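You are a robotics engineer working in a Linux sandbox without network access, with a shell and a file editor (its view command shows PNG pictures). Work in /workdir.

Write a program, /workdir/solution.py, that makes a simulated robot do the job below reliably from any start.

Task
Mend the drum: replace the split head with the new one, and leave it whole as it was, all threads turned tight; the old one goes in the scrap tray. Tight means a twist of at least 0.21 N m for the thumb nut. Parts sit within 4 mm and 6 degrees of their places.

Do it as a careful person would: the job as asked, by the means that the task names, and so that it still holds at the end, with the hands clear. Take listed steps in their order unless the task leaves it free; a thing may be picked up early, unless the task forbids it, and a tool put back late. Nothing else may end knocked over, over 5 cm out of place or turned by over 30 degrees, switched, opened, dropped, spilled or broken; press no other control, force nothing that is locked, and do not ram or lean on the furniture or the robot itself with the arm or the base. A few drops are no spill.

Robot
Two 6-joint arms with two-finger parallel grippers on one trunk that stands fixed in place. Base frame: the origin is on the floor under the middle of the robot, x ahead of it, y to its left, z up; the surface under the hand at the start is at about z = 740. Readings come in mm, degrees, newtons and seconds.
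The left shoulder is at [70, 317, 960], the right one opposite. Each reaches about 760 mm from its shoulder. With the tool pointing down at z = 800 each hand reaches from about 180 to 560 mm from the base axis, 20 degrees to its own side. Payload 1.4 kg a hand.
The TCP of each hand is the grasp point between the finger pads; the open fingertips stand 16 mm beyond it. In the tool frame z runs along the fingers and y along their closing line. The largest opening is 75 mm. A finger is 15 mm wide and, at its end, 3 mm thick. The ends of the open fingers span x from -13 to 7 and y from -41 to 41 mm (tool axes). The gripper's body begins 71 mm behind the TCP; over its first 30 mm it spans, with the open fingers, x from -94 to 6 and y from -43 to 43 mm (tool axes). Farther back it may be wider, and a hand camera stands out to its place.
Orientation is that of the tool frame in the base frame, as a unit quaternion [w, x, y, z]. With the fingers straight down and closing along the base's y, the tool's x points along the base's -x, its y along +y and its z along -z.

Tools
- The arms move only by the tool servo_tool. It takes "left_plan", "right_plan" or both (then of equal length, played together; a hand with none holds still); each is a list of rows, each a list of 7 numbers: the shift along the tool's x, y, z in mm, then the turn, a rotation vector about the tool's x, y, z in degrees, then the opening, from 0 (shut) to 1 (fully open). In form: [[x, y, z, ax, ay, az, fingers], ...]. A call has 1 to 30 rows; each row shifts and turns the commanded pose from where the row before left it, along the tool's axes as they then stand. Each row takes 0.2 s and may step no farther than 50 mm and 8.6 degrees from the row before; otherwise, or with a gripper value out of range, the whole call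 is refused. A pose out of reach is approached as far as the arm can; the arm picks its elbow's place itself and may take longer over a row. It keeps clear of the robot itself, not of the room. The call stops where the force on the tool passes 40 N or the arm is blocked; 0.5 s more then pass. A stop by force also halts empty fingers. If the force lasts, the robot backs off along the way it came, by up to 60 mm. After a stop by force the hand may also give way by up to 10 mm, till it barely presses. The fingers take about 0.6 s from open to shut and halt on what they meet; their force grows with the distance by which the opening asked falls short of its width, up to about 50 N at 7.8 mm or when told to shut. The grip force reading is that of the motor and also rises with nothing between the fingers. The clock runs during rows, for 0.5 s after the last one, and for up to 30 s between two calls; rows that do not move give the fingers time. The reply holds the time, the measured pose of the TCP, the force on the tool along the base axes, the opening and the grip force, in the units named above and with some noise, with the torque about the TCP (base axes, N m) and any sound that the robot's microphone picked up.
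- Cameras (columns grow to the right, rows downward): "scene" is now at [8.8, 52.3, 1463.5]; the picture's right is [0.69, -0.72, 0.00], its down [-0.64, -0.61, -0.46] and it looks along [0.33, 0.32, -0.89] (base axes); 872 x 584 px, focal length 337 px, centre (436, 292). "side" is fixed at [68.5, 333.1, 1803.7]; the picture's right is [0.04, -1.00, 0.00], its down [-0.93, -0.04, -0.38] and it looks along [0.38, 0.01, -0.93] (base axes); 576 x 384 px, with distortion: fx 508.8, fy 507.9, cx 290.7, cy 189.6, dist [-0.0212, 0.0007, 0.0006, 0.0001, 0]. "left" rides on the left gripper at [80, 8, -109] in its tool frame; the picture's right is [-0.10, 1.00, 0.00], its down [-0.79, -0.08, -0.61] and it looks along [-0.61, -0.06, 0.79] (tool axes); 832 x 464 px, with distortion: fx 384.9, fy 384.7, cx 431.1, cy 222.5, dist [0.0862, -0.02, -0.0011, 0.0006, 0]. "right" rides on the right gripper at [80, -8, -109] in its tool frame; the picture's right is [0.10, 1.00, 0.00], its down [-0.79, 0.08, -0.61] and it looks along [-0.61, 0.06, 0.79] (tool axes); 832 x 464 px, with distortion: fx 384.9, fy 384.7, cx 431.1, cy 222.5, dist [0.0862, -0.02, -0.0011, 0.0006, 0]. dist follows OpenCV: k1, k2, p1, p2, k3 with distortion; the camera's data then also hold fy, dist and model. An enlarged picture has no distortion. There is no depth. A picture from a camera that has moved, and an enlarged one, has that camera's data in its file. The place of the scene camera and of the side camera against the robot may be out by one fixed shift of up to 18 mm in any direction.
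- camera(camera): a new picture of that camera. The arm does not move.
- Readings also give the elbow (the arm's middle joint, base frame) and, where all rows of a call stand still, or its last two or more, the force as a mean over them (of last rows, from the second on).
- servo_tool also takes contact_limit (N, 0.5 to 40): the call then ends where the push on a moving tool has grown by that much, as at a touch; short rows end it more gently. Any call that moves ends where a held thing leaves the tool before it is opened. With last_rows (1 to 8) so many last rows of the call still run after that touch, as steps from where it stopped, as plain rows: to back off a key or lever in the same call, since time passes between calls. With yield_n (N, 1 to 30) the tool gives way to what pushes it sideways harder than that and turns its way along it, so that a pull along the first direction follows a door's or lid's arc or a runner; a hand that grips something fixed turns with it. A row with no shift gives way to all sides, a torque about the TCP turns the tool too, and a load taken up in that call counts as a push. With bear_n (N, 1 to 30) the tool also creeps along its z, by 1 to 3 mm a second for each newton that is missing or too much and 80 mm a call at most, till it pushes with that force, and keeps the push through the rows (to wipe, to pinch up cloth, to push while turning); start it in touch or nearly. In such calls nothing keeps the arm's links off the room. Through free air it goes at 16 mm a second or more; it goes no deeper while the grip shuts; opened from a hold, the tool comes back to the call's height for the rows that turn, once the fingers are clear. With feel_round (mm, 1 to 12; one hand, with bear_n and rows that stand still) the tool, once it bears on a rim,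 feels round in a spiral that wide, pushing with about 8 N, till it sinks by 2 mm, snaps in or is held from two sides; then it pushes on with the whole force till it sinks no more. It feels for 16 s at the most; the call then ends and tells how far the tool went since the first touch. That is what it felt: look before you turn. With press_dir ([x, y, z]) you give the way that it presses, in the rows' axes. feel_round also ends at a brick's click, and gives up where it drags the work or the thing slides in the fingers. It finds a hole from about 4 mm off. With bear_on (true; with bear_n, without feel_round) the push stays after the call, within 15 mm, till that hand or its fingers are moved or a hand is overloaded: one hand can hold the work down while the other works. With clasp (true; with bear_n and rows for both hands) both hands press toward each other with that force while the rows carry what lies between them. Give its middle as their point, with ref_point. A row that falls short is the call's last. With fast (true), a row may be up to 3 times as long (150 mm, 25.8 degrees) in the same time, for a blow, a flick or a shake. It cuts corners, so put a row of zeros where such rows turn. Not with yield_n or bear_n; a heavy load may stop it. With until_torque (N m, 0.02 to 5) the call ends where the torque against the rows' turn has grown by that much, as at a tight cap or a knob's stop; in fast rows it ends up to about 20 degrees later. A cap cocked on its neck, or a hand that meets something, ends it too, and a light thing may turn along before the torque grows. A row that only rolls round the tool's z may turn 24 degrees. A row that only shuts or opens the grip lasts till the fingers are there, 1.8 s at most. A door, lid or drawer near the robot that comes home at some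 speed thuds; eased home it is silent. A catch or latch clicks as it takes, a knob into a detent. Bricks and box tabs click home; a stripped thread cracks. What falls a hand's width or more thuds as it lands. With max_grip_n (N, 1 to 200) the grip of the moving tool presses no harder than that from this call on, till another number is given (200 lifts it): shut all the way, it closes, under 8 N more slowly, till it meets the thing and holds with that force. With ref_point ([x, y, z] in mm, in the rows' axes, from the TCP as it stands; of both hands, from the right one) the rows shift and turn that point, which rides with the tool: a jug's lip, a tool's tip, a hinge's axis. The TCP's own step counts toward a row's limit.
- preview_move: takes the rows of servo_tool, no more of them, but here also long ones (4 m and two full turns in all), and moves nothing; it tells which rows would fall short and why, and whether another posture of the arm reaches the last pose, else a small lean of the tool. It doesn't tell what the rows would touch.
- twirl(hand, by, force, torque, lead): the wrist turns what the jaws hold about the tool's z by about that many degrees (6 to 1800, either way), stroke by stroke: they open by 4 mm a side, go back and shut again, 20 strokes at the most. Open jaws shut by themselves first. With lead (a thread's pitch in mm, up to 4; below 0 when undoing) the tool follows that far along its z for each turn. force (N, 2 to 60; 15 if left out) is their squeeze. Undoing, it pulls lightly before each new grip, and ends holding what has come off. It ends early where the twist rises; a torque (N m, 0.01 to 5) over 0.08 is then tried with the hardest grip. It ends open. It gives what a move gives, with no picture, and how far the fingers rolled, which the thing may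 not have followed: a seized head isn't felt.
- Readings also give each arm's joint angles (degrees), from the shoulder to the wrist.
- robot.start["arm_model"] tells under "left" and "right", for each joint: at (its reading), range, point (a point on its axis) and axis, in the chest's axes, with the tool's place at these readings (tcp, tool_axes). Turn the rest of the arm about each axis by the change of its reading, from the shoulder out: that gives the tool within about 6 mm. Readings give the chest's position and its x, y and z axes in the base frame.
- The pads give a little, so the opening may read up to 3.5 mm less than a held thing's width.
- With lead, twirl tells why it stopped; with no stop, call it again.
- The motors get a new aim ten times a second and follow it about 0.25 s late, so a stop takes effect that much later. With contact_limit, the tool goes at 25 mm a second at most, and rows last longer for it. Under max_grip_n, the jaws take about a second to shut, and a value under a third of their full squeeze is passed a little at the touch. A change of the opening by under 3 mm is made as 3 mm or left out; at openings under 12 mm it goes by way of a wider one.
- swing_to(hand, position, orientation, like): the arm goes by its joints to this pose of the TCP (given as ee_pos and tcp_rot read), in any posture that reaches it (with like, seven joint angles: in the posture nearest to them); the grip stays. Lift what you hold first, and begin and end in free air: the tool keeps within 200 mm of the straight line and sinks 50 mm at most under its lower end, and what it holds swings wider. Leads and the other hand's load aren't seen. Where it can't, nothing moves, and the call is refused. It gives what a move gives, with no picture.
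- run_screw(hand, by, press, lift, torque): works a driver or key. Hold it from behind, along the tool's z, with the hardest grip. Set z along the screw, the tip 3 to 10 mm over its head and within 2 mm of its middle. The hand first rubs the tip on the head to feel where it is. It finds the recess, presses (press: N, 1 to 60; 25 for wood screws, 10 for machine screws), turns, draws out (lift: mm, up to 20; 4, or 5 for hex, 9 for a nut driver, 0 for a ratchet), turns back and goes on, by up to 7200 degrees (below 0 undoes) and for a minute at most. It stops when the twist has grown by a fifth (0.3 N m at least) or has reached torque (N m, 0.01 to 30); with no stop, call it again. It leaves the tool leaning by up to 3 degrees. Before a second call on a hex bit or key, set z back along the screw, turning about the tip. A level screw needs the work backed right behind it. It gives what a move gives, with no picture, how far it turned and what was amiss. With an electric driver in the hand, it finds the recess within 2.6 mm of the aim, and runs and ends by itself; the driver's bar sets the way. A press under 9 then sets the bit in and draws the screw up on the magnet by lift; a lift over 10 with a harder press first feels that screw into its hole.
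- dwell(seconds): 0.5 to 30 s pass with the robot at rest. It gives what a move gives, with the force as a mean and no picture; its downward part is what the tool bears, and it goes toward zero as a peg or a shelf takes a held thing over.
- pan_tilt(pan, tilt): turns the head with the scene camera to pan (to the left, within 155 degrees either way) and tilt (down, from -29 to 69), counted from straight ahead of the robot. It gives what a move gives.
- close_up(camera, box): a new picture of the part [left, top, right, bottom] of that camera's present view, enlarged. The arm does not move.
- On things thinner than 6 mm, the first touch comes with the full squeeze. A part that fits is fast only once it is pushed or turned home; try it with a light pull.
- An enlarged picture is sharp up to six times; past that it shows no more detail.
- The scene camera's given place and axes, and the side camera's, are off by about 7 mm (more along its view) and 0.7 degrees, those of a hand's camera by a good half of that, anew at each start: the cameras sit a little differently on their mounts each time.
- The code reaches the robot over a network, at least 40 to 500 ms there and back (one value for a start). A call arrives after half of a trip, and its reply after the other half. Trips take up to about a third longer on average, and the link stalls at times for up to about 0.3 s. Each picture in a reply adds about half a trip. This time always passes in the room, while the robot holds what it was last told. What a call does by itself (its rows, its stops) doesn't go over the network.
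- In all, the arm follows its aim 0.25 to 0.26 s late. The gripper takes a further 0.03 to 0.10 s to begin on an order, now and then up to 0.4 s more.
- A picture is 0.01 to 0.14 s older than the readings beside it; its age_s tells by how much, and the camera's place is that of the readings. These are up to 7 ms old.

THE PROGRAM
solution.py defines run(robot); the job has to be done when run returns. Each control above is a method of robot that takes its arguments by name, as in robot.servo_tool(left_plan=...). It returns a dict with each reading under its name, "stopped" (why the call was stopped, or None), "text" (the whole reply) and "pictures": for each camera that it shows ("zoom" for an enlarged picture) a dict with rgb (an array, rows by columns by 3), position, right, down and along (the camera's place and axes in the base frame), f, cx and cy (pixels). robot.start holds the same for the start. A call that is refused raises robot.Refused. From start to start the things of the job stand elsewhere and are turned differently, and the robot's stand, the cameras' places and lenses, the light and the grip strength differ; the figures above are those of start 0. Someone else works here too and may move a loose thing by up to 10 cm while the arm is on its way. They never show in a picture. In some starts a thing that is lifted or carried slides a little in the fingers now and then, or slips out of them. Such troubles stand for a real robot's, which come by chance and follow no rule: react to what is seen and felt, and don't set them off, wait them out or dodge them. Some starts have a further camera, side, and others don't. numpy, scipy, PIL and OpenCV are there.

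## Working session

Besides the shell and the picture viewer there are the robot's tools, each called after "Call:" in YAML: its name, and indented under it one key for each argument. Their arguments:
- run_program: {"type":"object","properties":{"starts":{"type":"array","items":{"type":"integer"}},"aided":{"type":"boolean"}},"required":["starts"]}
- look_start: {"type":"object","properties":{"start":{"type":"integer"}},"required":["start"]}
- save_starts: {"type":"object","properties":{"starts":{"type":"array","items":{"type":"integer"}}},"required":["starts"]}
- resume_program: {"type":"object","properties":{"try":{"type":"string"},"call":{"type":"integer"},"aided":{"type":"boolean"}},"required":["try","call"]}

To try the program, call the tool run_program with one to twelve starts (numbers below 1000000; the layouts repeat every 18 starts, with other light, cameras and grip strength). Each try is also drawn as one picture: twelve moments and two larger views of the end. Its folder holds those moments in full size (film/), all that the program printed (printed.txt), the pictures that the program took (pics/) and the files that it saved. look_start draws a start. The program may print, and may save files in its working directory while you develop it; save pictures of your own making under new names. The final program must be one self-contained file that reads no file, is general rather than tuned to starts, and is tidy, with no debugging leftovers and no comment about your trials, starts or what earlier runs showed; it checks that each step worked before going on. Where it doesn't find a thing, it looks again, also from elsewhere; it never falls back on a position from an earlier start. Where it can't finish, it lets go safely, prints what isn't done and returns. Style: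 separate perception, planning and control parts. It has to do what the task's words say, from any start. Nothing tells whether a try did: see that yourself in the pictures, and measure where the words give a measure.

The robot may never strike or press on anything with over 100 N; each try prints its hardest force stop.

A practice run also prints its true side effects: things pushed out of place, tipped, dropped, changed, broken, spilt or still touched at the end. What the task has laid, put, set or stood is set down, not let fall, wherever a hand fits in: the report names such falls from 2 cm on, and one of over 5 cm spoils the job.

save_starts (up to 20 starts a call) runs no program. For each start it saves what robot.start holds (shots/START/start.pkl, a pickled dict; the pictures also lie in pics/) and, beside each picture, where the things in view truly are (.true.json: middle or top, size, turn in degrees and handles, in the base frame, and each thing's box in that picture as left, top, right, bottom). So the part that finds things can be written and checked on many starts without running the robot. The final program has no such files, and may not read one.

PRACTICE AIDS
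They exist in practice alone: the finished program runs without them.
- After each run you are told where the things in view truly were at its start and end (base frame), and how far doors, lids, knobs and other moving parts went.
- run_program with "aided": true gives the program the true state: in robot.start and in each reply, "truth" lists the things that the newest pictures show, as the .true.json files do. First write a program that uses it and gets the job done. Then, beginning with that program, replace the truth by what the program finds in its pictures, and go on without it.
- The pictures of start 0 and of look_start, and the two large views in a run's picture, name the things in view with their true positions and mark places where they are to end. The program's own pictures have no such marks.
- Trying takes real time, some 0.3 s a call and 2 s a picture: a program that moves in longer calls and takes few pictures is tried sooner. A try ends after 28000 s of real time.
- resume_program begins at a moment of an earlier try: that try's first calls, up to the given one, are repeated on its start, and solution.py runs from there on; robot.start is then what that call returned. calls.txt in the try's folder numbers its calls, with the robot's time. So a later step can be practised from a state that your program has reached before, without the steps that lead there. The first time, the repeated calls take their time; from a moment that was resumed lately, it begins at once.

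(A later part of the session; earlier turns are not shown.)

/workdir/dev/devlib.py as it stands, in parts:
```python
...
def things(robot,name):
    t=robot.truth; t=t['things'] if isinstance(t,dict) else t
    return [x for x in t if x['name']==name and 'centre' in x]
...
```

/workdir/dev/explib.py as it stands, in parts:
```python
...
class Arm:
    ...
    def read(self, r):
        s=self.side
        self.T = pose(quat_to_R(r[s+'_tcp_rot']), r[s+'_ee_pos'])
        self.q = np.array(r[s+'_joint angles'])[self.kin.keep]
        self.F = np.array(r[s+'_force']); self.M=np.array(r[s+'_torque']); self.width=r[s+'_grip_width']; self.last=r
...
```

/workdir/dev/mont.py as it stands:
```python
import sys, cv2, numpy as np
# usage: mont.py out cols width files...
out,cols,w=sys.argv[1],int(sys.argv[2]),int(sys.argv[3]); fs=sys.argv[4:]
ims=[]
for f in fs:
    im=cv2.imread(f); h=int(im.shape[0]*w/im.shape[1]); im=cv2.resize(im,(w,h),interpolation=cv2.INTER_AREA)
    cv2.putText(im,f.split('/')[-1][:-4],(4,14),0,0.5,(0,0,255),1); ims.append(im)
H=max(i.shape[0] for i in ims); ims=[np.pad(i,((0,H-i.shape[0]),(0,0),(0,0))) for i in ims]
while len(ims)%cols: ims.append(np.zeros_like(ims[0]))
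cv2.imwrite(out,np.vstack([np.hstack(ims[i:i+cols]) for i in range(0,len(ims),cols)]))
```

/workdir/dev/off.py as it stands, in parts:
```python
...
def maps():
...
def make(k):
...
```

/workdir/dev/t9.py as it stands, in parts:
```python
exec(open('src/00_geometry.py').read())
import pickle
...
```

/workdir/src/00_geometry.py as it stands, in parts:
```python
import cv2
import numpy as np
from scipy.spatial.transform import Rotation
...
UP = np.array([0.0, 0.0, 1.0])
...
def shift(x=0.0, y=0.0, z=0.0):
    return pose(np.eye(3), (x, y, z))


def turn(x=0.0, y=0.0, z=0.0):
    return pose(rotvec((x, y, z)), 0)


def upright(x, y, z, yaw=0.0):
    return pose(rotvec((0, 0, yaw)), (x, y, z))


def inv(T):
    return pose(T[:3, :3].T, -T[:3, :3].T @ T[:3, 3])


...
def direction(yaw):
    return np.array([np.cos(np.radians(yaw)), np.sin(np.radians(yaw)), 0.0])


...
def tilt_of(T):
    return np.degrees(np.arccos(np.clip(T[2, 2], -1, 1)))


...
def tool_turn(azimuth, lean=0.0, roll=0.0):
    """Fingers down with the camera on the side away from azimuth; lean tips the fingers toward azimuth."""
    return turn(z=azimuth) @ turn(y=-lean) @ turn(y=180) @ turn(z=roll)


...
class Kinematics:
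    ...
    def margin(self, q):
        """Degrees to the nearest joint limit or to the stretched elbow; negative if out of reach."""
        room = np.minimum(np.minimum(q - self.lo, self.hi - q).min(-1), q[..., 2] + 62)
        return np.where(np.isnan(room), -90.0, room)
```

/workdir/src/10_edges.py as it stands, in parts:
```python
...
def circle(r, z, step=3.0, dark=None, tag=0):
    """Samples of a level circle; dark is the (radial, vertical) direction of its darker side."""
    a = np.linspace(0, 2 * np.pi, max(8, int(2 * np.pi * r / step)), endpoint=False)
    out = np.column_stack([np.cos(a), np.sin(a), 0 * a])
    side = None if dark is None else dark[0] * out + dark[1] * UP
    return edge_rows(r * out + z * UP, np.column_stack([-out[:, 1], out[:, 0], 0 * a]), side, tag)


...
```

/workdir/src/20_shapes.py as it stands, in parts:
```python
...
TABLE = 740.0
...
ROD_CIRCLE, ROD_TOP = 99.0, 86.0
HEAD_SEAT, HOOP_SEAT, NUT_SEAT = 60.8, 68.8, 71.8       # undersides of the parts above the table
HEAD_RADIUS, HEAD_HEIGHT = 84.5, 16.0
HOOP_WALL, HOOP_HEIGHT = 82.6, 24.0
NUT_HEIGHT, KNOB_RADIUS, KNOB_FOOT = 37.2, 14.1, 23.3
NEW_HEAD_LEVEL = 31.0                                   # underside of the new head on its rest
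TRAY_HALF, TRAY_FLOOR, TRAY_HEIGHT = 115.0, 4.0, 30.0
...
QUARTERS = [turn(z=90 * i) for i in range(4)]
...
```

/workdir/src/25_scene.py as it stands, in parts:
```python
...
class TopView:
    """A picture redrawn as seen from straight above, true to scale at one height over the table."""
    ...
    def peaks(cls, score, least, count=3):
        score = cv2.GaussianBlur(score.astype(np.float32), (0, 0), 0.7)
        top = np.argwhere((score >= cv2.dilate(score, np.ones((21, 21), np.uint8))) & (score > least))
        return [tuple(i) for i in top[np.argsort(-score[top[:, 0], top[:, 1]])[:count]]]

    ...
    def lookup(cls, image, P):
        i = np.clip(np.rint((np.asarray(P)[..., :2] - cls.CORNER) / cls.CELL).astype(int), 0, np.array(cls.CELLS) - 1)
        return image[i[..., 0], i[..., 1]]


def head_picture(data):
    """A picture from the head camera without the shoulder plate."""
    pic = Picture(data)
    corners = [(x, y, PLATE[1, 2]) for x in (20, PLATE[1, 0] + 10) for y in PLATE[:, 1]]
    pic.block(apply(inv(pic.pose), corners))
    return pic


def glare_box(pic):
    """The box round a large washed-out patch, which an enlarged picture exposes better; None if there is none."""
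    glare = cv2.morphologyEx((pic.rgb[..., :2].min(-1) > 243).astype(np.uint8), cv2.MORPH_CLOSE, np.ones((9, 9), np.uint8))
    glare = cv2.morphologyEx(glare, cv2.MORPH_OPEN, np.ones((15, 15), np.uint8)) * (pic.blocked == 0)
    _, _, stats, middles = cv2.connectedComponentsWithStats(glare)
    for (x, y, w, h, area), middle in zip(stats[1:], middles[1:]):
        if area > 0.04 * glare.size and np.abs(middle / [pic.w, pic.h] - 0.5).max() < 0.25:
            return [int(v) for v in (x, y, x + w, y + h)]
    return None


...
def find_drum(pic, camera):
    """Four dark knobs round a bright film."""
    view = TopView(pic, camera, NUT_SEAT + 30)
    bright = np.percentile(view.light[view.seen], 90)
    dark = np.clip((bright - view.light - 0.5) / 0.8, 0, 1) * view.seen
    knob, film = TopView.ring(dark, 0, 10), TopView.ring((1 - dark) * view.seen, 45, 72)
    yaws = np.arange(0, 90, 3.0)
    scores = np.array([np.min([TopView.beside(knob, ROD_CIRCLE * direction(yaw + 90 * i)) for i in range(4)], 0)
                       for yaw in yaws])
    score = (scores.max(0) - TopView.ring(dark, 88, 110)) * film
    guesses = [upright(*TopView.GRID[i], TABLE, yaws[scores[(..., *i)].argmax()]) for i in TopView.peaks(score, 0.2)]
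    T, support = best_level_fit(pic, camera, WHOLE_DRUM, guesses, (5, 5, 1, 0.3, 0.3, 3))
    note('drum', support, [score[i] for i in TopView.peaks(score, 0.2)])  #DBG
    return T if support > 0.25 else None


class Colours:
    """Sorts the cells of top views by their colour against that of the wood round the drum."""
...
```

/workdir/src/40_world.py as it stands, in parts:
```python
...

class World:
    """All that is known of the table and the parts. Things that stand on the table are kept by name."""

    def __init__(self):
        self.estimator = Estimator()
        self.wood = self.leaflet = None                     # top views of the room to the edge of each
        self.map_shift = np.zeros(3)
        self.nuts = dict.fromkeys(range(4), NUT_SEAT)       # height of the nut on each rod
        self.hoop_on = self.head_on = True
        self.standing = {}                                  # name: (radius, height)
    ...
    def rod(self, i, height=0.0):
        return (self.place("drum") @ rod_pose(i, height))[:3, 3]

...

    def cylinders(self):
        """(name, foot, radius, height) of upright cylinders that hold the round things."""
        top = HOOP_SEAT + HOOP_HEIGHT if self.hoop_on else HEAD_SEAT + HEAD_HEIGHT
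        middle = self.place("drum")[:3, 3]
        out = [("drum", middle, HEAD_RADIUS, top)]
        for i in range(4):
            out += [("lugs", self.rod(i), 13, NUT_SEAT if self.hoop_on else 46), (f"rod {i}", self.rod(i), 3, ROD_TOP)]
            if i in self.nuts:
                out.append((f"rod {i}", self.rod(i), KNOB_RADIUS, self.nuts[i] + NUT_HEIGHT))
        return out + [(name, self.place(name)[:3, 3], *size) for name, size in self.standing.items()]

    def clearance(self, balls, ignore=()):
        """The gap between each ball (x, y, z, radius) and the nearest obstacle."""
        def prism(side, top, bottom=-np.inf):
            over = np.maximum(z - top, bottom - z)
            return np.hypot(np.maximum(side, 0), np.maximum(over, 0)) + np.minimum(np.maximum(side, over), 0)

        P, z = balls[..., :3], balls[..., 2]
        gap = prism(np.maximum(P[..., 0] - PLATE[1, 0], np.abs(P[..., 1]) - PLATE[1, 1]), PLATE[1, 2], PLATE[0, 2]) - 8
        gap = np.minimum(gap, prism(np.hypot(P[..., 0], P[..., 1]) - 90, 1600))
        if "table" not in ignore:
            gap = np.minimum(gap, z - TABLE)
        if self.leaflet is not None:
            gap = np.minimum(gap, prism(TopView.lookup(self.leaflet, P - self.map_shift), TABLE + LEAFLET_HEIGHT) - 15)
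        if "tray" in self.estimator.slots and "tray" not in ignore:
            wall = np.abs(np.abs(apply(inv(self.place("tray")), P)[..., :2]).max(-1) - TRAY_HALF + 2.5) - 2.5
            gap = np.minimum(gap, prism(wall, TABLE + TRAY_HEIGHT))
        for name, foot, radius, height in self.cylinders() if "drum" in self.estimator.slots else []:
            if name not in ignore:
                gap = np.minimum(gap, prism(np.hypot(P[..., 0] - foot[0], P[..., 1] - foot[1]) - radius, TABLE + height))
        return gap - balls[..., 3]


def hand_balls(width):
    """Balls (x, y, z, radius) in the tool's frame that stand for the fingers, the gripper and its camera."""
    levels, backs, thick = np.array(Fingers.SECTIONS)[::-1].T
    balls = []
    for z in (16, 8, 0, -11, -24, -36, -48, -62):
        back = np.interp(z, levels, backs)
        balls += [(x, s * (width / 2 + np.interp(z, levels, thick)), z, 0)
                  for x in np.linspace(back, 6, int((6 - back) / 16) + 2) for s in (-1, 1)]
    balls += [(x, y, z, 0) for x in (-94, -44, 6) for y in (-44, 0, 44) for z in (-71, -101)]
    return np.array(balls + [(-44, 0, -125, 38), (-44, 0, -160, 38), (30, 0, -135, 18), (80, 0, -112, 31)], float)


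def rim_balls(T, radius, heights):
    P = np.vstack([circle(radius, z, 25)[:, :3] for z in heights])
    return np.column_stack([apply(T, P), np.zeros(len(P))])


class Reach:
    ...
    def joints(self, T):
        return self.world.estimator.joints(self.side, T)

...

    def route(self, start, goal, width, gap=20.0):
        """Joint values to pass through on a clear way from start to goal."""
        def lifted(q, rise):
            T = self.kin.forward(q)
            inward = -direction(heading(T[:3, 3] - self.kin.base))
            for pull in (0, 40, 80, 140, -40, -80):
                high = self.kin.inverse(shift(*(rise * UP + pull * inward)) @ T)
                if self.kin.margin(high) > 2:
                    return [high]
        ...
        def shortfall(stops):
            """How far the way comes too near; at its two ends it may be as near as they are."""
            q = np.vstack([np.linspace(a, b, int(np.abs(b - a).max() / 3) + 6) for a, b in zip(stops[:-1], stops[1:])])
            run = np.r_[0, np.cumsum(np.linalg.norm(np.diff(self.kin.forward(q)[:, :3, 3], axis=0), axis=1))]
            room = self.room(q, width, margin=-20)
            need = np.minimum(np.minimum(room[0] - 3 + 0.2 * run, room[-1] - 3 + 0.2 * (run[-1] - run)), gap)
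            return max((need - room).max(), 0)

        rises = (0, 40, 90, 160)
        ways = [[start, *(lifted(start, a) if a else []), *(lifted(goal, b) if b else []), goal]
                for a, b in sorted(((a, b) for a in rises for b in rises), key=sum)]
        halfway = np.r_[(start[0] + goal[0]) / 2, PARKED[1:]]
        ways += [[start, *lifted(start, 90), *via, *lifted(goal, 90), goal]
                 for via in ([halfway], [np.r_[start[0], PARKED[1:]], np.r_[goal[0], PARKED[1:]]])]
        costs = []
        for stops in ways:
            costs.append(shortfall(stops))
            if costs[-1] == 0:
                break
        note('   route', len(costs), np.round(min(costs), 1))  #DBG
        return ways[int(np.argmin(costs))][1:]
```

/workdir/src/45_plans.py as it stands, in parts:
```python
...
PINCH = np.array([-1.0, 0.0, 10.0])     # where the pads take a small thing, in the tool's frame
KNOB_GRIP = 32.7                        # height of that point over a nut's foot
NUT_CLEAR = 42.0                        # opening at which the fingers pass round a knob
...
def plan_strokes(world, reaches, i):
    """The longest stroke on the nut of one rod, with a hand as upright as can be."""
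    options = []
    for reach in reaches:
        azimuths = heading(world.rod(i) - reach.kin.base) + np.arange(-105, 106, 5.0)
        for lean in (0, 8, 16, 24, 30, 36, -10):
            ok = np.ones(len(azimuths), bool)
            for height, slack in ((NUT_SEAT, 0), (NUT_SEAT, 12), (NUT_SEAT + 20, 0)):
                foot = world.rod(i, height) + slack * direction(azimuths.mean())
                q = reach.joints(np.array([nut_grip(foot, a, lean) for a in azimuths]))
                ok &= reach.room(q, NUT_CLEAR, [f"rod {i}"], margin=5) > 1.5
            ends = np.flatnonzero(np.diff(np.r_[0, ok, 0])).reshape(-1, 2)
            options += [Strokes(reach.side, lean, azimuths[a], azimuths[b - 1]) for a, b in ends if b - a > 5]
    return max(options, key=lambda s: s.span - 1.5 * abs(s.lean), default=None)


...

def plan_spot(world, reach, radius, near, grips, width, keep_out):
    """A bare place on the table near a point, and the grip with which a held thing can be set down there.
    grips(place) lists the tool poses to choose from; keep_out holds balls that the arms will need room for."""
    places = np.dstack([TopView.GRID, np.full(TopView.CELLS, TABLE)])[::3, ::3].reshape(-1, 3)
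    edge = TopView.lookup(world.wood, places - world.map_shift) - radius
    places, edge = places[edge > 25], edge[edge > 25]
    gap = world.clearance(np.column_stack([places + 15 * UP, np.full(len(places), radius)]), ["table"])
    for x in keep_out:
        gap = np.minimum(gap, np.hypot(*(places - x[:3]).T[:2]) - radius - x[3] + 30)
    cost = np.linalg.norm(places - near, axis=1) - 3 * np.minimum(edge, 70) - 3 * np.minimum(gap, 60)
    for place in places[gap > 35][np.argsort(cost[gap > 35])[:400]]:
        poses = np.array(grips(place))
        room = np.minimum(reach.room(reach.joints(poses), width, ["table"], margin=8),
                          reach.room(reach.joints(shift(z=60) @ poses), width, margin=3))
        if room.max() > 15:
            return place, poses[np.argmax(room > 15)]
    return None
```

```bash
cd /workdir && P=runs/017_start29/pics; python3 dev/mont.py view/m.png 2 870 $P/007_scene.png $P/008_zoom.png $P/009_side.png $P/010_zoom.png
```

```text
(no output)
```

View /workdir/view/m.png

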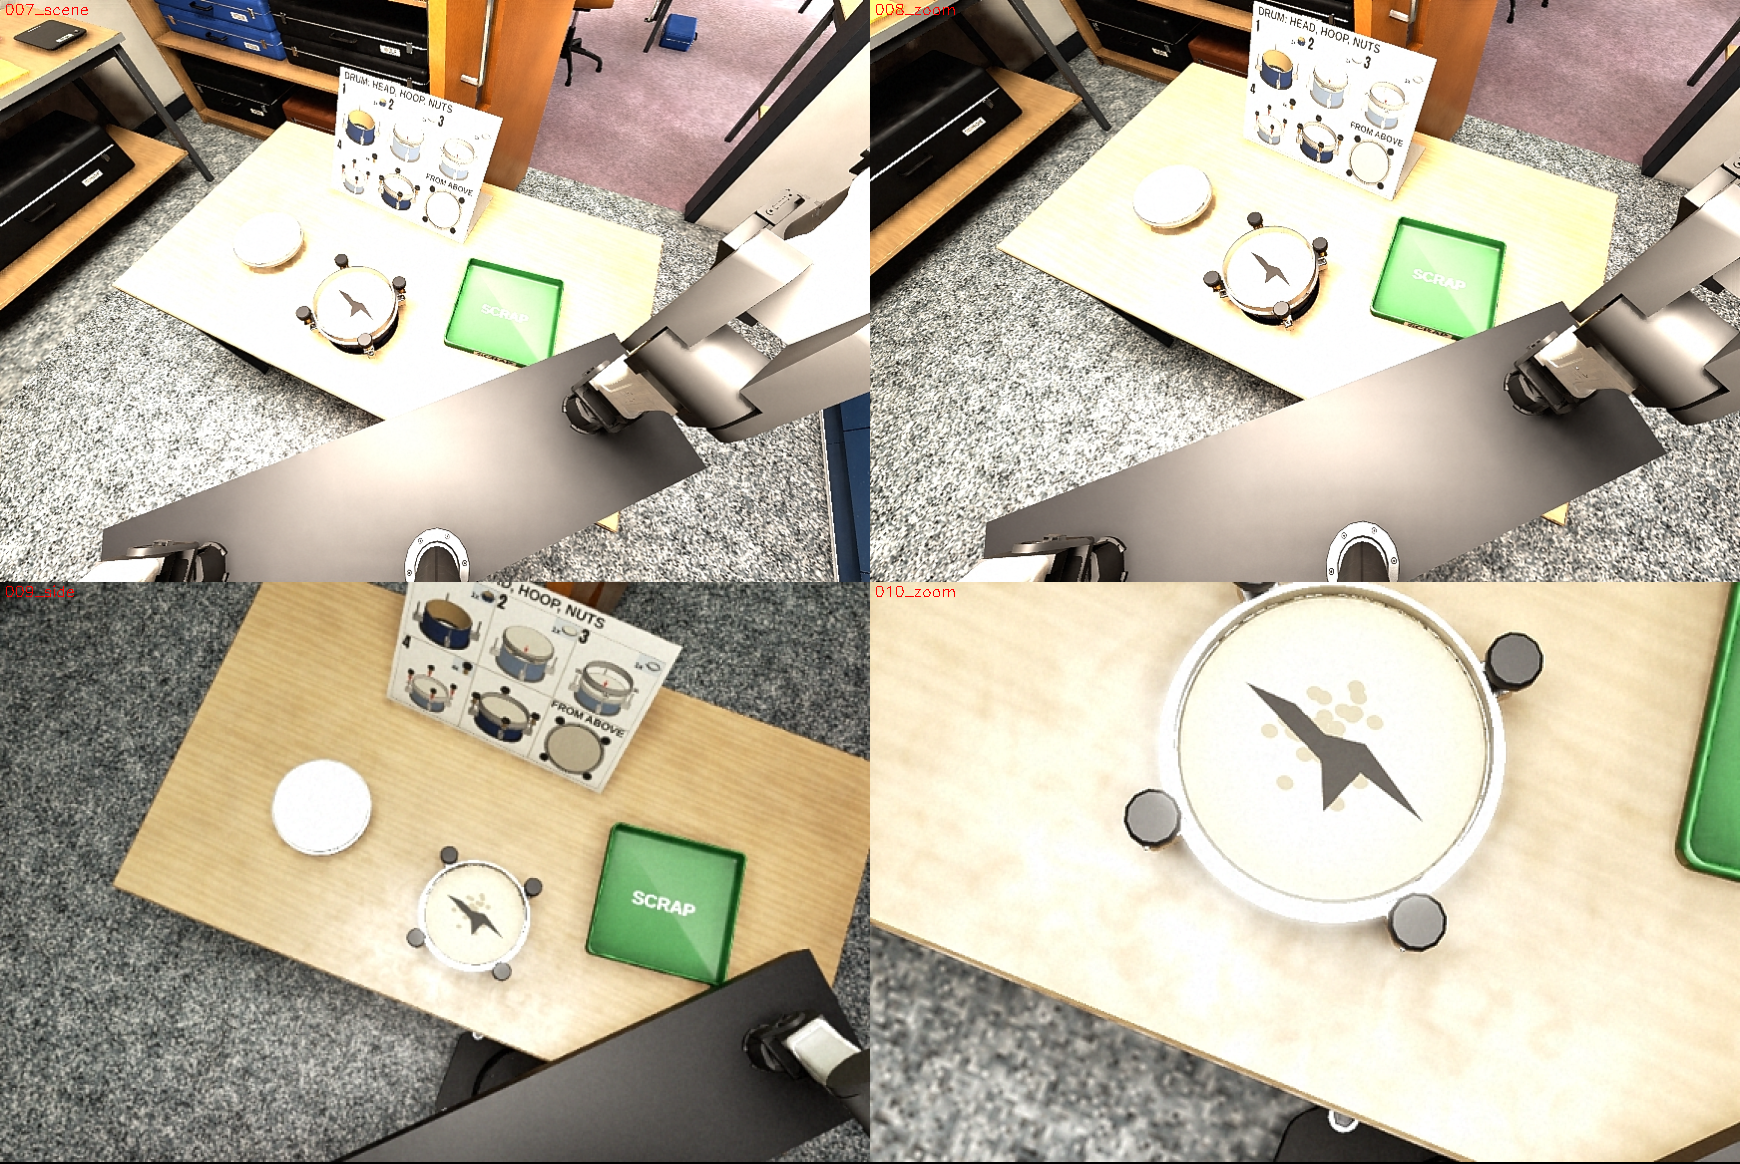

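```bash
cd /workdir && python3 - <<'EOF'
import re
s=open('src/25_scene.py').read()
s=s.replace('''    glare = cv2.morphologyEx((pic.rgb[..., :2].min(-1) > 243).astype(np.uint8), cv2.MORPH_CLOSE, np.ones((9, 9), np.uint8))
    glare = cv2.morphologyEx(glare, cv2.MORPH_OPEN, np.ones((15, 15), np.uint8)) * (pic.blocked == 0)
''','''    glare = (cv2.GaussianBlur(pic.rgb[..., :2].min(-1), (0, 0), 2) > 240) & (pic.blocked == 0)
    glare = cv2.morphologyEx(glare.astype(np.uint8), cv2.MORPH_OPEN, np.ones((11, 11), np.uint8))
''').replace("(bright - view.light - 0.5) / 0.8","(bright - view.light - 0.3) / 0.7")
open('src/25_scene.py','w').write(s)
EOF
cat dev/s2.py; cat > dev/s4.py <<'EOF'
exec(open('/workdir/dev/off.py').read())
import json
from PIL import Image
def load(f):
    d=json.load(open(f[:-3]+'json')); d['rgb']=np.array(Image.open(f).convert('RGB')); return d
for f in sys.argv[1:]:
    pic=head_picture(load(f)); D=find_drum(pic,pic.pose); print(f,glare_box(pic),None if D is None else D[:2,3])
EOF
python3 dev/s4.py runs/017_start29/pics/0{07_scene,09_side,12_scene}.png runs/017_start114/pics/007_scene.png runs/017_start1/pics/007_scene.png; cat runs/017_start114/calls.txt | sed -n 5,10p | cut -c1-150
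```

```text
import pickle,sys,glob,time
N=[]
def note(*a): N.append(' '.join(str(np.round(x,2)) if not isinstance(x,str) else x for x in a))
exec(''.join(open(f'src/{f}').read() for f in ('00_geometry.py','10_edges.py','20_shapes.py','25_scene.py')))
np.set_printoptions(precision=1, suppress=True, linewidth=220)
imgs=[]
for f in sorted(glob.glob('runs/014_start*/scene.pkl')):
    d=pickle.load(open(f,'rb'))
    for k,(data,t) in enumerate(d[:int(sys.argv[1])]):
        t=t['things'] if isinstance(t,dict) else t
        tr={x['name']:x for x in t if 'centre' in x}
        pic=head_picture(data); t0=time.time(); N.clear()
        D=find_drum(pic,pic.pose)
        if D is None: print(f,k,'no drum',N); continue
        col=Colours(pic,pic.pose,D); H=find_new_head(pic,pic.pose,col,D); Tr=find_tray(pic,pic.pose,col)
        def e(T,n,off=0): return None if T is None or n not in tr else np.r_[T[:2,3]-tr[n]['centre'][:2],wrap(heading(T[:,0])-tr[n]['yaw']-off,90)]
        print(f[5:16],k,e(D,'drum hoop',45),e(H,'new head'),e(Tr,'scrap tray'),'%.1f'%(time.time()-t0),'|'.join(N))
        if k==0:
            v=TopView(pic,pic.pose,0); w,l=map_table(pic,pic.pose,col,[(D,95)]+[(H,47)]*(H is not None)); im=np.dstack([l,col.green(v),w]).astype(np.uint8)*255
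            imgs.append(np.pad(im[::-1,::-1],((2,2),(2,2),(0,0)),constant_values=128))
imgs+= [imgs[0]*0]*(12-len(imgs))
cv2.imwrite('view/a.png',np.vstack([np.hstack(imgs[i:i+3]) for i in range(0,12,3)]))
runs/017_start29/pics/007_scene.png [123, 127, 661, 409] [409.3   9.1]
runs/017_start29/pics/009_side.png None None
runs/017_start29/pics/012_scene.png [275, 172, 820, 543] [409.1   8.2]
runs/017_start114/pics/007_scene.png [97, 105, 680, 408] [422.4 -64.8]
runs/017_start1/pics/007_scene.png None [406.4  22.9]
5 10.4 s pan_tilt
6 10.6 s camera
7 10.8 s close_up
8 19.0 s servo_tool
9 19.1 s camera
10 19.5 s camera
```

```bash
cd /workdir && sed -i 's/for i in TopView.peaks(score, 0.2)\]$/for i in TopView.peaks(score, 0.05, 4)]/' src/25_scene.py && grep -n "0.05, 4" src/25_scene.py && python3 dev/s4.py runs/017_start29/pics/0{07_scene,09_side,21_scene,22_zoom}.png && python3 dev/s2.py 1 | cut -c1-150; python3 dev/s4.py $(ls shots/*/pics/000_side.png 2>/dev/null | head -14) | cut -c1-100
```

```text
89:    guesses = [upright(*TopView.GRID[i], TABLE, yaws[scores[(..., *i)].argmax()]) for i in TopView.peaks(score, 0.05, 4)]
runs/017_start29/pics/007_scene.png [123, 127, 661, 409] [409.3   9.1]
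runs/017_start29/pics/009_side.png None [400.2 668.6]
runs/017_start29/pics/021_scene.png None None
runs/017_start29/pics/022_zoom.png None None
014_start26 0 [-6.   8.1 -0.2] [-10.3   4.6 -25. ] [-8.8  9.1 -0.8] 2.8 drum 0.56 [0.4 0.3 0.3]|head 0.61 [1.  0.7 0.6]|tray 0.55 [0.9]
014_start27 0 [ 2.3 -8.5 -0.4] [  1.1 -10.5 -41. ] [-3.9 -9.1 -0.6] 2.7 drum 0.55 [0.4 0.3 0.3]|head 0.56 [1.  0.6 0.4]|tray 0.54 [0.8]
014_start28 0 [-5.8  2.6 -0.1] [ -9.2  -0.5 -24. ] [-8.9  8.2 -0.6] 2.3 drum 0.55 [0.4 0.3 0.2]|head 0.58 [1.  0.8 0.5]|tray 0.63 [0.7]
014_start29 0 [-7.5  2.3  0.2] None [-5.9 -1.3  0.8] 2.0 drum 0.52 [0.3 0.3 0.2]|head 0.0 []|tray 0.67 [0.5]
014_start31 0 [ 6.7 -3.4  0. ] [  6.9  -2.5 -40. ] [ 6.1 -7.3  0.4] 2.4 drum 0.6 [0.5 0.3]|head 0.57 [1.  0.8 0.5]|tray 0.68 [0.7]
014_start32 0 [0.9 5.3 0.7] [-3.   3.7 26. ] None 2.7 drum 0.51 [0.4 0.3]|head 0.53 [1.  0.8 0.6]|tray 0.56 [1.]
014_start33 0 [3.  3.3 0.4] [-2.2  3.8 37. ] [4.9 0.3 0.4] 2.6 drum 0.61 [0.5 0.3]|head 0.59 [1.  0.6 0.5]|tray 0.6 [0.8]
014_start34 0 [-18.3 -11.9   0.2] [-24.9 -13.6 -22. ] [-17.4 -13.2   0.2] 2.7 drum 0.55 [0.5 0.3]|head 0.53 [1.  0.6 0.5]|tray 0.58 [1.]
shots/0/pics/000_side.png None [377.4 343.1]
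shots/1/pics/000_side.png None [421.   26.2]
shots/10/pics/000_side.png None [420.2   3.3]
shots/100/pics/000_side.png None [416.4  -9. ]
shots/101/pics/000_side.png None [430.3  12.7]
shots/102/pics/000_side.png None [405.3   9.2]
shots/103/pics/000_side.png None [719.3 531.3]
shots/104/pics/000_side.png None [411.3 -10. ]
shots/105/pics/000_side.png None [417.9  12.5]
shots/106/pics/000_side.png None [423.3   6.1]
shots/107/pics/000_side.png None [386.7 -87.4]
shots/108/pics/000_side.png None [388.4 342.2]
shots/109/pics/000_side.png None [418.5  12. ]
shots/11/pics/000_side.png None [408.6  15.3]
```

```bash
cd /workdir && sed -i 's/^for f in sys.argv\[1:\]:/def note(*a): print("    ",*[np.round(x,2) if not isinstance(x,str) else x for x in a])\nnp.set_printoptions(precision=2)\nfor f in sys.argv[1:]:/' dev/s4.py && python3 dev/s4.py runs/017_start29/pics/009_side.png shots/{103,1,104}/pics/000_side.png
```

```text
     drum 0.3 []
runs/017_start29/pics/009_side.png None [400.18 668.57]
     drum 0.25 [0.23]
shots/103/pics/000_side.png None [719.33 531.33]
     drum 0.54 [0.26 0.27]
shots/1/pics/000_side.png None [421.04  26.15]
     drum 0.52 [0.39 0.33]
shots/104/pics/000_side.png None [411.27 -10.04]
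```

```bash
cd /workdir && python3 - <<'EOF'
s=open('src/25_scene.py').read()
s=s.replace("TopView.peaks(score, 0.05, 4)","TopView.peaks(score, 0.1, 4)").replace("    return T if support > 0.25 else None\n\n\nclass Colours","    return T if support > 0.38 else None\n\n\nclass Colours")
open('src/25_scene.py','w').write(s)

s=open('src/20_shapes.py').read()
s=s.replace("HOOP_WALL, HOOP_HEIGHT = 82.6, 24.0","HOOP_WALL, HOOP_HEIGHT, EAR_REACH = 82.6, 24.0, 109.0")
open('src/20_shapes.py','w').write(s)

s=open('src/40_world.py').read()
a=s.index("    def cylinders(self):"); b=s.index("    def clearance(self")
s=s[:a]+'''    def cylinders(self):
        """(name, foot, radius, height) of upright cylinders that hold the round things."""
        middle = self.place("drum")[:3, 3]
        out = [("drum", middle, HEAD_RADIUS, HEAD_SEAT + HEAD_HEIGHT)]
        out += [("fitted hoop", middle, HEAD_RADIUS, HOOP_SEAT + HOOP_HEIGHT)] * self.hoop_on
        for i in range(4):
            foot = self.rod(i)
            out += [("lug", foot, 10, 46), (f"rod {i}", foot, 4, ROD_TOP)] + [("fitted hoop", foot, 13, NUT_SEAT)] * self.hoop_on
            if i in self.nuts:
                out.append((f"knob {i}", foot, KNOB_RADIUS, self.nuts[i] + NUT_HEIGHT))
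        return out + [(name, self.place(name)[:3, 3], *size) for name, size in self.standing.items()]

'''+s[b:]
s=s.replace('''        def prism(side, top, bottom=-np.inf):
            over = np.maximum(z - top, bottom - z)
            return np.hypot(np.maximum(side, 0), np.maximum(over, 0)) + np.minimum(np.maximum(side, over), 0)

''','''        def prism(side, top, bottom=-np.inf):
            return corner_distance(side, np.maximum(z - top, bottom - z))

''')
s=s.replace('''class World:
''','''def corner_distance(beside, above):
    """Signed distance from a prism, given the distances from its side and from its end."""
    return np.hypot(np.maximum(beside, 0), np.maximum(above, 0)) + np.minimum(np.maximum(beside, above), 0)


class World:
''')
s=s.replace("    for z in (16, 8, 0, -11, -24, -36, -48, -62):","    for z in (16, 9, 2, -5, -11, -18, -26, -36, -48, -62):")
s=s.replace('''        costs = []
        for stops in ways:
            costs.append(shortfall(stops))
            if costs[-1] == 0:
                break
        note('   route', len(costs), np.round(min(costs), 1))  #DBG
        return ways[int(np.argmin(costs))][1:]
''','''        least, best = np.inf, None
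        for stops in itertools.chain(ways, detours()):
            cost = shortfall(stops)
            if cost < least:
                least, best = cost, stops
            if least == 0:
                break
        note('   route', len(best) - 2, np.round(least, 1))  #DBG
        return best[1:]
''').replace('''        rises = (0, 40, 90, 160)
''','''        def detours():
            rng = np.random.default_rng(0)
            vias = start + rng.random((1500, 1)) * (goal - start) + rng.normal(0, 20, (1500, 6)) * rng.random((1500, 1))
            for via in vias[self.room(vias, width) > gap + 10][:120]:
                rise = rng.choice((0, 50), 2)
                yield [start, *(lifted(start, rise[0]) if rise[0] else []), via, *(lifted(goal, rise[1]) if rise[1] else []), goal]

        rises = (0, 40, 90, 160)
''')
s=s.replace('''    def route(self, start, goal''','''    def ease(self, poses, width, ignore=(), load=None):
        """How freely the arm takes each tool pose: its gap to things and to its joints' limits, 15 at the most."""
        q = self.joints(np.asarray(poses))
        return np.minimum(np.minimum(self.room(q, width, ignore, load), self.kin.margin(q) - 2), 15)

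    def route(self, start, goal''')
open('src/40_world.py','w').write(s)

s=open('src/00_geometry.py').read()
s=s.replace("import cv2\n","import itertools\n\nimport cv2\n",1)
open('src/00_geometry.py','w').write(s)

s=open('src/45_plans.py').read()
s=s.replace('[f"rod {i}"], margin=5','[f"rod {i}", f"knob {i}"], margin=5')
s=s[:s.index("def plan_spot(")]+'''def free_places(world, radius, height, near, keep_out):
    """Bare places on the table for a round thing, the handiest first; keep_out holds balls that the arms need."""
    places = np.dstack([TopView.GRID, np.full(TopView.CELLS, TABLE)])[::3, ::3].reshape(-1, 3)
    edge = TopView.lookup(world.wood, places - world.map_shift) - radius
    places, edge = places[edge > 12], edge[edge > 12]
    gap = world.clearance(np.column_stack([places + 15 * UP, np.full(len(places), radius)]), ["table"]) - 35
    for x in keep_out[keep_out[:, 2] - keep_out[:, 3] < TABLE + height + 40]:
        beside = np.hypot(*(places - x[:3]).T[:2]) - radius
        gap = np.minimum(gap, corner_distance(beside - 15, x[2] - TABLE - height) - x[3] - 12)
    cost = np.linalg.norm(places - near, axis=1) - 3 * np.minimum(edge, 70) - 3 * np.minimum(gap, 30) - 12 * np.minimum(gap, 0)
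    return places[gap > -25][np.argsort(cost[gap > -25])]


def plan_spot(reach, places, grips, width, ignore=()):
    """The first of some places where a held thing can be set down, and the tool pose for it.
    grips(place) lists the tool poses to choose from."""
    for place in places[:600]:
        poses = np.array(grips(place))
        ease = np.minimum(reach.ease(poses, width, ["table", *ignore]), reach.ease(shift(z=60) @ poses, width, ignore))
        if ease.max() > 10:
            return place, poses[np.argmax(ease > 10)]
    return None


# --- the hoop

HOOP_CLEAR = 24.0                       # opening at which the fingers pass on both sides of the hoop's wall
FITTED = ("drum", "fitted hoop", *(f"knob {i}" for i in range(4)))


def hoop_grips():
    """Tool poses in the hoop's frame that pinch its wall from above between two ears, the best first."""
    return [turn(z=45 + aside) @ shift(HOOP_WALL, 0, 10.5 + 5 * abs(np.sin(np.radians(lean))))
            @ tool_turn(way, lean) @ shift(*-TIPS)
            for lean in (0, 15, -15, 30) for aside in (0, -15, 15) for way in (90, -90)]


def hoop_load(hoop):
    return np.vstack([rim_balls(hoop, 89, (0,)), np.column_stack([[(hoop @ T)[:3, :3] @ (EAR_REACH, 0, 0) + hoop[:3, 3]
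                                                                   for T in QUARTERS], np.zeros(4)])])


def plan_hoop_grip(reach, hoop, grip, ignore):
    """(ease, pose of the hoop) for the one of the hoop's four like poses at which the arm takes a grip best."""
    hoops = hoop @ np.array(QUARTERS)
    ease = np.minimum(reach.ease(hoops @ grip, HOOP_CLEAR, ignore), reach.ease(shift(z=45) @ hoops @ grip, HOOP_CLEAR, ignore))
    ease = ease - 0.002 * np.linalg.norm((hoops @ grip)[:, :3, 3] - reach.kin.base - (300, 0, -100), axis=1)
    return ease.max(), hoops[ease.argmax()]


def plan_hoop(world, reaches, keep_out):
    """(side, grip, the hoop's pose on the table) for parking the hoop, or None."""
    drum = world.place("drum", HOOP_SEAT)
    places = free_places(world, EAR_REACH - 12, HOOP_HEIGHT, drum[:3, 3], keep_out)
    options = []
    for reach in reaches:
        for rank, grip in enumerate(hoop_grips()):
            ease = plan_hoop_grip(reach, drum, grip, FITTED)[0]
            if ease > 5:
                spot = plan_spot(reach, places, lambda place: [upright(*place, yaw) @ grip for yaw in range(0, 360, 20)],
                                 HOOP_CLEAR, ["hoop"])
                if spot:
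                    order = np.flatnonzero((places == spot[0]).all(1))[0]
                    options.append((order / 10 + rank - ease, reach.side, grip, spot[1] @ inv(grip)))
                    break
    return min(options, key=lambda option: option[0])[1:] if options else None


# --- the heads

class SideGrip:
    """A hand that points at a head from the side and a little from above, one finger over its edge and one under it."""

    def __init__(self, side, roll, azimuth, pitch):
        self.side, self.roll, self.azimuth, self.pitch = side, roll, azimuth, pitch
        self.ahead, self.turn = direction(azimuth), tool_turn(azimuth, 90 - pitch, roll)

    def edge(self, centre):
        return centre - HEAD_RADIUS * self.ahead

    def pose(self, edge, depth, width):
        """The tool pose that has a point on the lower pad, so far behind its tip, at an opening."""
        return shift(*edge) @ self.turn @ shift(-TIPS[0], np.sign(self.turn[2, 1]) * width / 2, depth - TIPS[2])


HEAD_CLEAR = 34.0                       # opening at which the fingers pass round a head's edge
SHALLOW, DEEP = 8.0, 18.0               # how far the lower finger reaches under a head on the shell, and on its rest


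def tray_edge(world, grip):
    """Where the near edge of a head lies when the head is at the tray's far side."""
    tray = world.place("tray", TRAY_FLOOR)
    room = (TRAY_HALF - 10 - HEAD_RADIUS) / np.abs(grip.ahead @ tray[:3, :2]).max()
    return grip.edge(tray[:3, 3] + room * grip.ahead)


def head_stations(world, where, grip):
    """The tool poses that the hand passes through as it takes or leaves a head, and what it may touch there."""
    if where == "drum":
        edge, ignore = grip.edge(world.place("drum", HEAD_SEAT)[:3, 3]), FITTED
        steps = (-4, SHALLOW), (-4, -20), (25, -25), (160 * np.sin(np.radians(grip.pitch)) + 20, DEEP)
    elif where == "rest":
        edge, ignore = grip.edge(world.place("new head", NEW_HEAD_LEVEL)[:3, 3]), ("new head", *FITTED[1:])
        steps = (-4, DEEP), (-4, -20), (25, -25), (70, DEEP)
    else:
        edge, ignore = tray_edge(world, grip), FITTED[1:]
        steps = (2 * HEAD_RADIUS * np.sin(np.radians(grip.pitch)) + 35, SHALLOW), (25, SHALLOW), (32, -12), (70, -12)
    return [grip.pose(edge + rise * UP, depth, HEAD_CLEAR) for rise, depth in steps], ignore


def plan_side_grip(world, reach, roll, where):
    """(cost, grip) of the flattest free side grip at the drum, the rest or the tray."""
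    best = np.inf, None
    for pitch in {"drum": (10, 14, 18, 22, 26), "rest": (10, 14, 18, 22), "tray": (20, 26, 32, 38, 44, 50)}[where]:
        grips = [SideGrip(reach.side, roll, azimuth, pitch) for azimuth in range(-150, 151, 3)]
        stations = [head_stations(world, where, grip) for grip in grips]
        ease = reach.ease([poses for poses, _ in stations], HEAD_CLEAR, stations[0][1]).min(1)
        ease = np.minimum(ease, (np.roll(ease, 1) + ease + np.roll(ease, -1)).clip(0) / 3 + 1)
        cost = pitch / (3 if where == "tray" else 1) - 1.5 * min(ease.max(), 9)
        if ease.max() > 2.5 and cost < best[0]:
            best = cost, grips[ease.argmax()]
        if ease.max() >= 9:
            break
    return best


def plan_head_move(world, reaches, source, target):
    """The side grips of one arm at the two ends of a head's way, or None."""
    options = []
    for reach, roll in itertools.product(reaches, (-90, 90)):
        cost, take = plan_side_grip(world, reach, roll, source)
        if take:
            more, leave = plan_side_grip(world, reach, roll, target)
            options += [(cost + more, take, leave)] * (leave is not None)
    return min(options, key=lambda option: option[0])[1:] if options else None


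def head_room(world, reaches):
    """Balls for the room that the hands and the heads will need as the heads are changed."""
    balls = [np.zeros((0, 4))]
    for way in (("drum", "tray"), ("rest", "drum")):
        for where, grip in zip(way, plan_head_move(world, reaches, *way) or ()):
            reach = next(reach for reach in reaches if reach.side == grip.side)
            balls += list(reach.balls(reach.joints(np.array(head_stations(world, where, grip)[0])), HEAD_CLEAR))
            note('  head plan', where, grip.side, grip.roll, grip.azimuth, grip.pitch)  #DBG
    return np.vstack(balls)
'''
s=s.replace('''KNOB_GRIP = 32.7 ''','''TIPS = np.array([0.5, 0.0, 16.0])       # the middle between the fingertips
KNOB_GRIP = 32.7 ''').replace("# height of that point over a nut's foot","# height of the pinch over a nut's foot")
open('src/45_plans.py','w').write(s)
EOF
cat > dev/p4.py <<'EOF'
exec(open('/workdir/dev/off.py').read())
N=[]
def note(*a): N.append(' '.join(str(x) for x in a[1:]))
for k in [int(a) for a in sys.argv[1:]] or sorted(maps()):
    W,R=make(k); N.clear(); t=time.time()
    K=head_room(W,R); t1=time.time()
    h=plan_hoop(W,R,K)
    print(k,' | '.join(N),'|| hoop',None if h is None else (h[0],h[2][:2,3],round(tilt_of(h[1]@turn(x=180)))),'%.0f %.0f'%(t1-t,time.time()-t1))
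EOF
python3 dev/p4.py
```

```text
0 drum right -90 75 10 | tray right -90 54 32 | rest left 90 0 10 | drum left 90 60 10 || hoop None 1 1
1 drum left -90 -66 14 | tray left -90 -102 38 | rest left -90 -48 10 | drum left -90 -66 14 || hoop ('right', array([ 460., -486.]), 0) 1 0
2 drum right 90 66 10 | tray right 90 -6 32 | rest right 90 63 10 | drum right 90 66 10 || hoop ('left', array([436., 654.]), 0) 1 1
3 drum left -90 -66 14 | tray left -90 -111 38 | rest left -90 -48 10 | drum left -90 -66 14 || hoop ('right', array([ 412., -510.]), 0) 1 0
4 drum left -90 -102 14 | tray left -90 -105 32 | rest left -90 -66 10 | drum left -90 -102 14 || hoop ('right', array([ 376., -558.]), 0) 1 0
5 drum left -90 -108 14 | tray left -90 -99 38 | rest left -90 -54 10 | drum left -90 -108 14 || hoop ('left', array([520., 150.]), 0) 1 1
6 drum right 90 69 10 | tray right 90 60 32 | rest left -90 -45 10 | drum left -90 -102 14 || hoop ('right', array([ 376., -642.]), 0) 1 3
7 drum left -90 -66 14 | tray left -90 -93 38 | rest left -90 -21 10 | drum left -90 -66 14 || hoop ('right', array([ 364., -570.]), 0) 1 0
8 drum left -90 -66 14 | tray left -90 -96 38 | rest left -90 -66 10 | drum left -90 -66 14 || hoop ('right', array([ 472., -486.]), 0) 1 0
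9 drum left -90 -66 14 | tray left -90 -120 32 | rest left -90 -60 10 | drum left -90 -66 14 || hoop ('right', array([ 376., -570.]), 0) 1 2
10 drum left -90 -66 14 | tray left -90 -108 38 | rest left -90 -45 10 | drum left -90 -66 14 || hoop ('right', array([ 400., -498.]), 0) 1 3
12 drum left -90 -66 14 | tray left -90 -105 38 | rest left -90 -54 10 | drum left -90 -66 14 || hoop ('left', array([568., 234.]), 0) 1 0
13 drum left -90 -66 14 | tray left -90 -120 38 | rest left -90 -33 10 | drum left -90 -66 14 || hoop ('right', array([ 412., -522.]), 0) 1 2
14 drum right 90 69 14 | tray right 90 75 32 | rest left -90 -51 10 | drum left -90 -66 14 || hoop ('right', array([ 376., -606.]), 0) 1 4
15 drum left -90 -66 14 | tray left -90 -117 38 | rest left -90 -60 10 | drum left -90 -66 14 || hoop ('right', array([ 448., -498.]), 0) 1 0
16 drum right 90 69 14 | tray right 90 81 32 | rest left -90 -51 10 | drum left -90 -66 14 || hoop ('right', array([ 376., -570.]), 0) 1 1
17 drum right 90 66 10 | tray right 90 45 38 | rest left -90 -66 10 | drum left -90 -102 10 || hoop ('right', array([ 412., -618.]), 0) 1 0
```

```bash
cd /workdir && cat > dev/p5.py <<'EOF'
exec(open('/workdir/dev/off.py').read())
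W,R=make(int(sys.argv[1])); K=head_room(W,R); drum=W.place('drum',HOOP_SEAT)
P=free_places(W,EAR_REACH-12,24,drum[:3,3],K); print(len(P),P[:5])
img=np.zeros(TopView.CELLS+(3,),np.uint8); img[W.wood>0]=(120,170,200); img[W.leaflet==0]=(255,255,255)
img=cv2.resize(np.ascontiguousarray(img[::-1,::-1]),None,fx=3,fy=3)
def px(P): i=(np.array(P[:2])-W.map_shift[:2]-TopView.CORNER)/4; return (int(3*(429-i[1])),int(3*(239-i[0])))
for x in K:
    if x[2]-x[3]<TABLE+60: cv2.circle(img,px(x),int(x[3]*.75)+1,(255,0,0),1)
for p in P: cv2.circle(img,px(p),2,(0,0,255),-1)
cv2.imwrite('view/a.png',img)
for r in R: print([round(plan_hoop_grip(r,drum,g,FITTED)[0]) for g in hoop_grips()])
EOF
python3 dev/p5.py 0
```

```text
80 [[784. 678. 740.]
 [784. 690. 740.]
 [784. 702. 740.]
 [784. 714. 740.]
 [784. 726. 740.]]
[15, 15, 15, 15, 15, 15, 15, 15, 15, 15, 15, 15, 15, 15, 14, 15, 15, 15, 15, 15, 15, 15, 15, 15]
[-1000, -1000, -1000, -1000, -1000, -1000, -1000, -1000, -1000, -1000, -1000, -1000, -1000, -1000, -1000, -1000, -1000, -1000, -1000, -1000, -1000, -1000, -1000, -1000]
```

View /workdir/view/a.png

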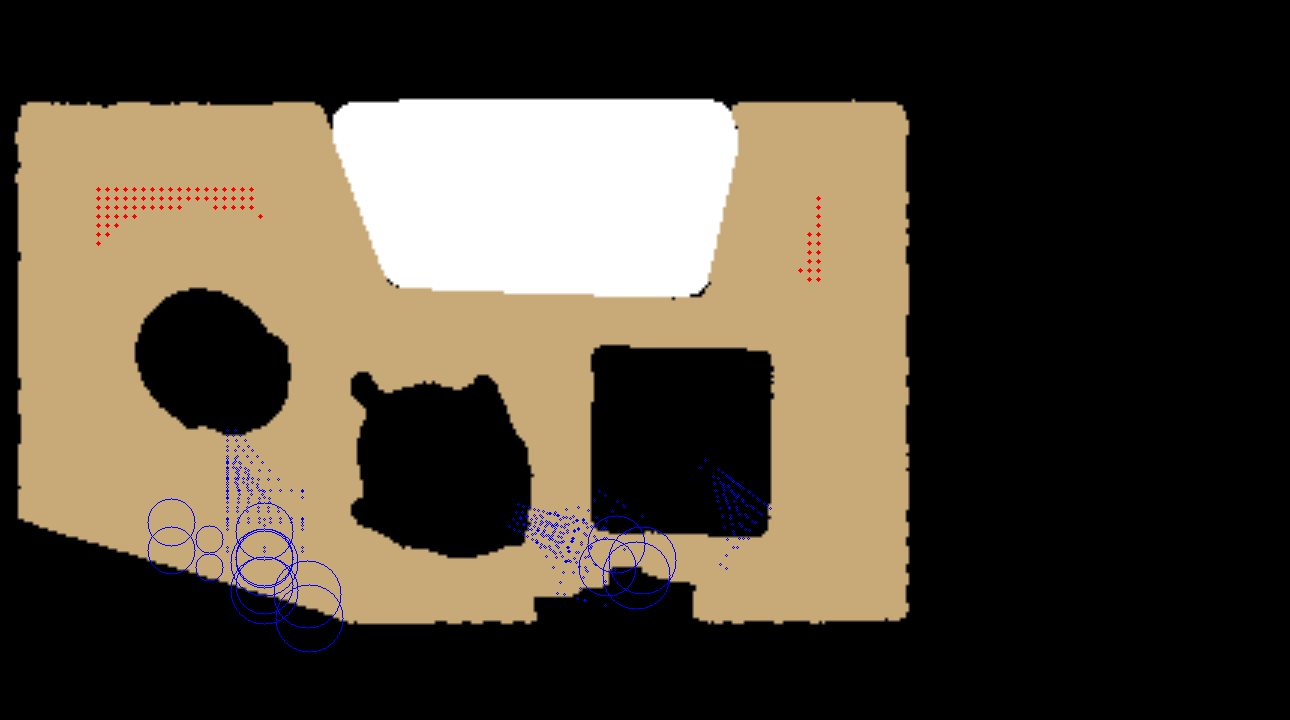

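```bash
cd /workdir && cat dev/e9.py dev/e10.py | head -30; ls -d runs/01[34]_start* | tr '\n' ' '; python3 - <<'EOF'
import pickle,glob,numpy as np
f=[f for f in glob.glob('/workdir/runs/01[34]_start*/scene.pkl') if int(f.split('start')[1].split('/')[0])%18==0][0]
for d,t in pickle.load(open(f,'rb')): print(f,np.round(d['along'],2),d['rgb'].shape)
EOF
```

```text
def main(robot):
    est=Estimator(); L=Arm(robot,'left',est); R=Arm(robot,'right',est)
    park(R); park(L); out=[]
    pan=robot.start['head pan, tilt'][0]
    for p,t in ((pan,60),(pan+30,50),(pan-30,50)):
        robot.pan_tilt(pan=p,tilt=t); r=robot.camera(camera='scene'); out.append((r['pictures']['scene'],r['truth']))
    _pickle.dump(out,open('scene.pkl','wb'))
def main(robot):
    crew=Crew(robot); W=crew.world
    crew.survey(); robot.close_up(camera='scene',box=[286,150,586,350])
    i=min(range(4),key=lambda i:W.rod(i)[0])
    n=NutWork(crew,i); s=n.strokes; arm=n.arm
    def tr(tag):
        robot.camera(camera=arm.side); note(tag,'Mz',arm.torque[2],'lead',(arm.command-arm.q).round(2),truth_of(robot,'thumb nut',W.rod(i)),truth_of(robot,'small drum shell'),truth_of(robot,'drum hoop'))
    n.approach(s.middle); tr('start')
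    checkpoint('at',crew,n)
    n.stroke(s.middle+45,4,release=False); tr('loosened')
    n.stroke(s.middle+90,8,release=False); tr('loosened')
    n.stroke(s.middle-60,4,release=False,until_torque=0.15); tr('until .15')
    for k in range(2):
        r=robot.servo_tool(**{arm.side+'_plan':[[0,0,0,0,0,0,24/75]]*3}); arm._read(r); note('zero rows',arm.q,arm.torque)
    n.stroke(n.azimuth-40,4,release=False,until_torque=0.10); tr('until .10')
    for k in range(12):
        n.stroke(n.azimuth-5,3,release=False); tr('step')
        if 'crack' in arm.reply['text']: break
    arm.grip(NUT_CLEAR); n.look(); tr('open')
runs/013_start18 runs/013_start19 runs/013_start20 runs/013_start21 runs/013_start22 runs/013_start23 runs/013_start24 runs/013_start25 runs/013_start30 runs/013_start35 runs/014_start26 runs/014_start27 runs/014_start28 runs/014_start29 runs/014_start31 runs/014_start32 runs/014_start33 runs/014_start34 /workdir/runs/013_start18/scene.pkl [ 0.45  0.22 -0.87] (584, 872, 3)
/workdir/runs/013_start18/scene.pkl [ 0.36  0.53 -0.77] (584, 872, 3)
/workdir/runs/013_start18/scene.pkl [ 0.64 -0.05 -0.77] (584, 872, 3)
```

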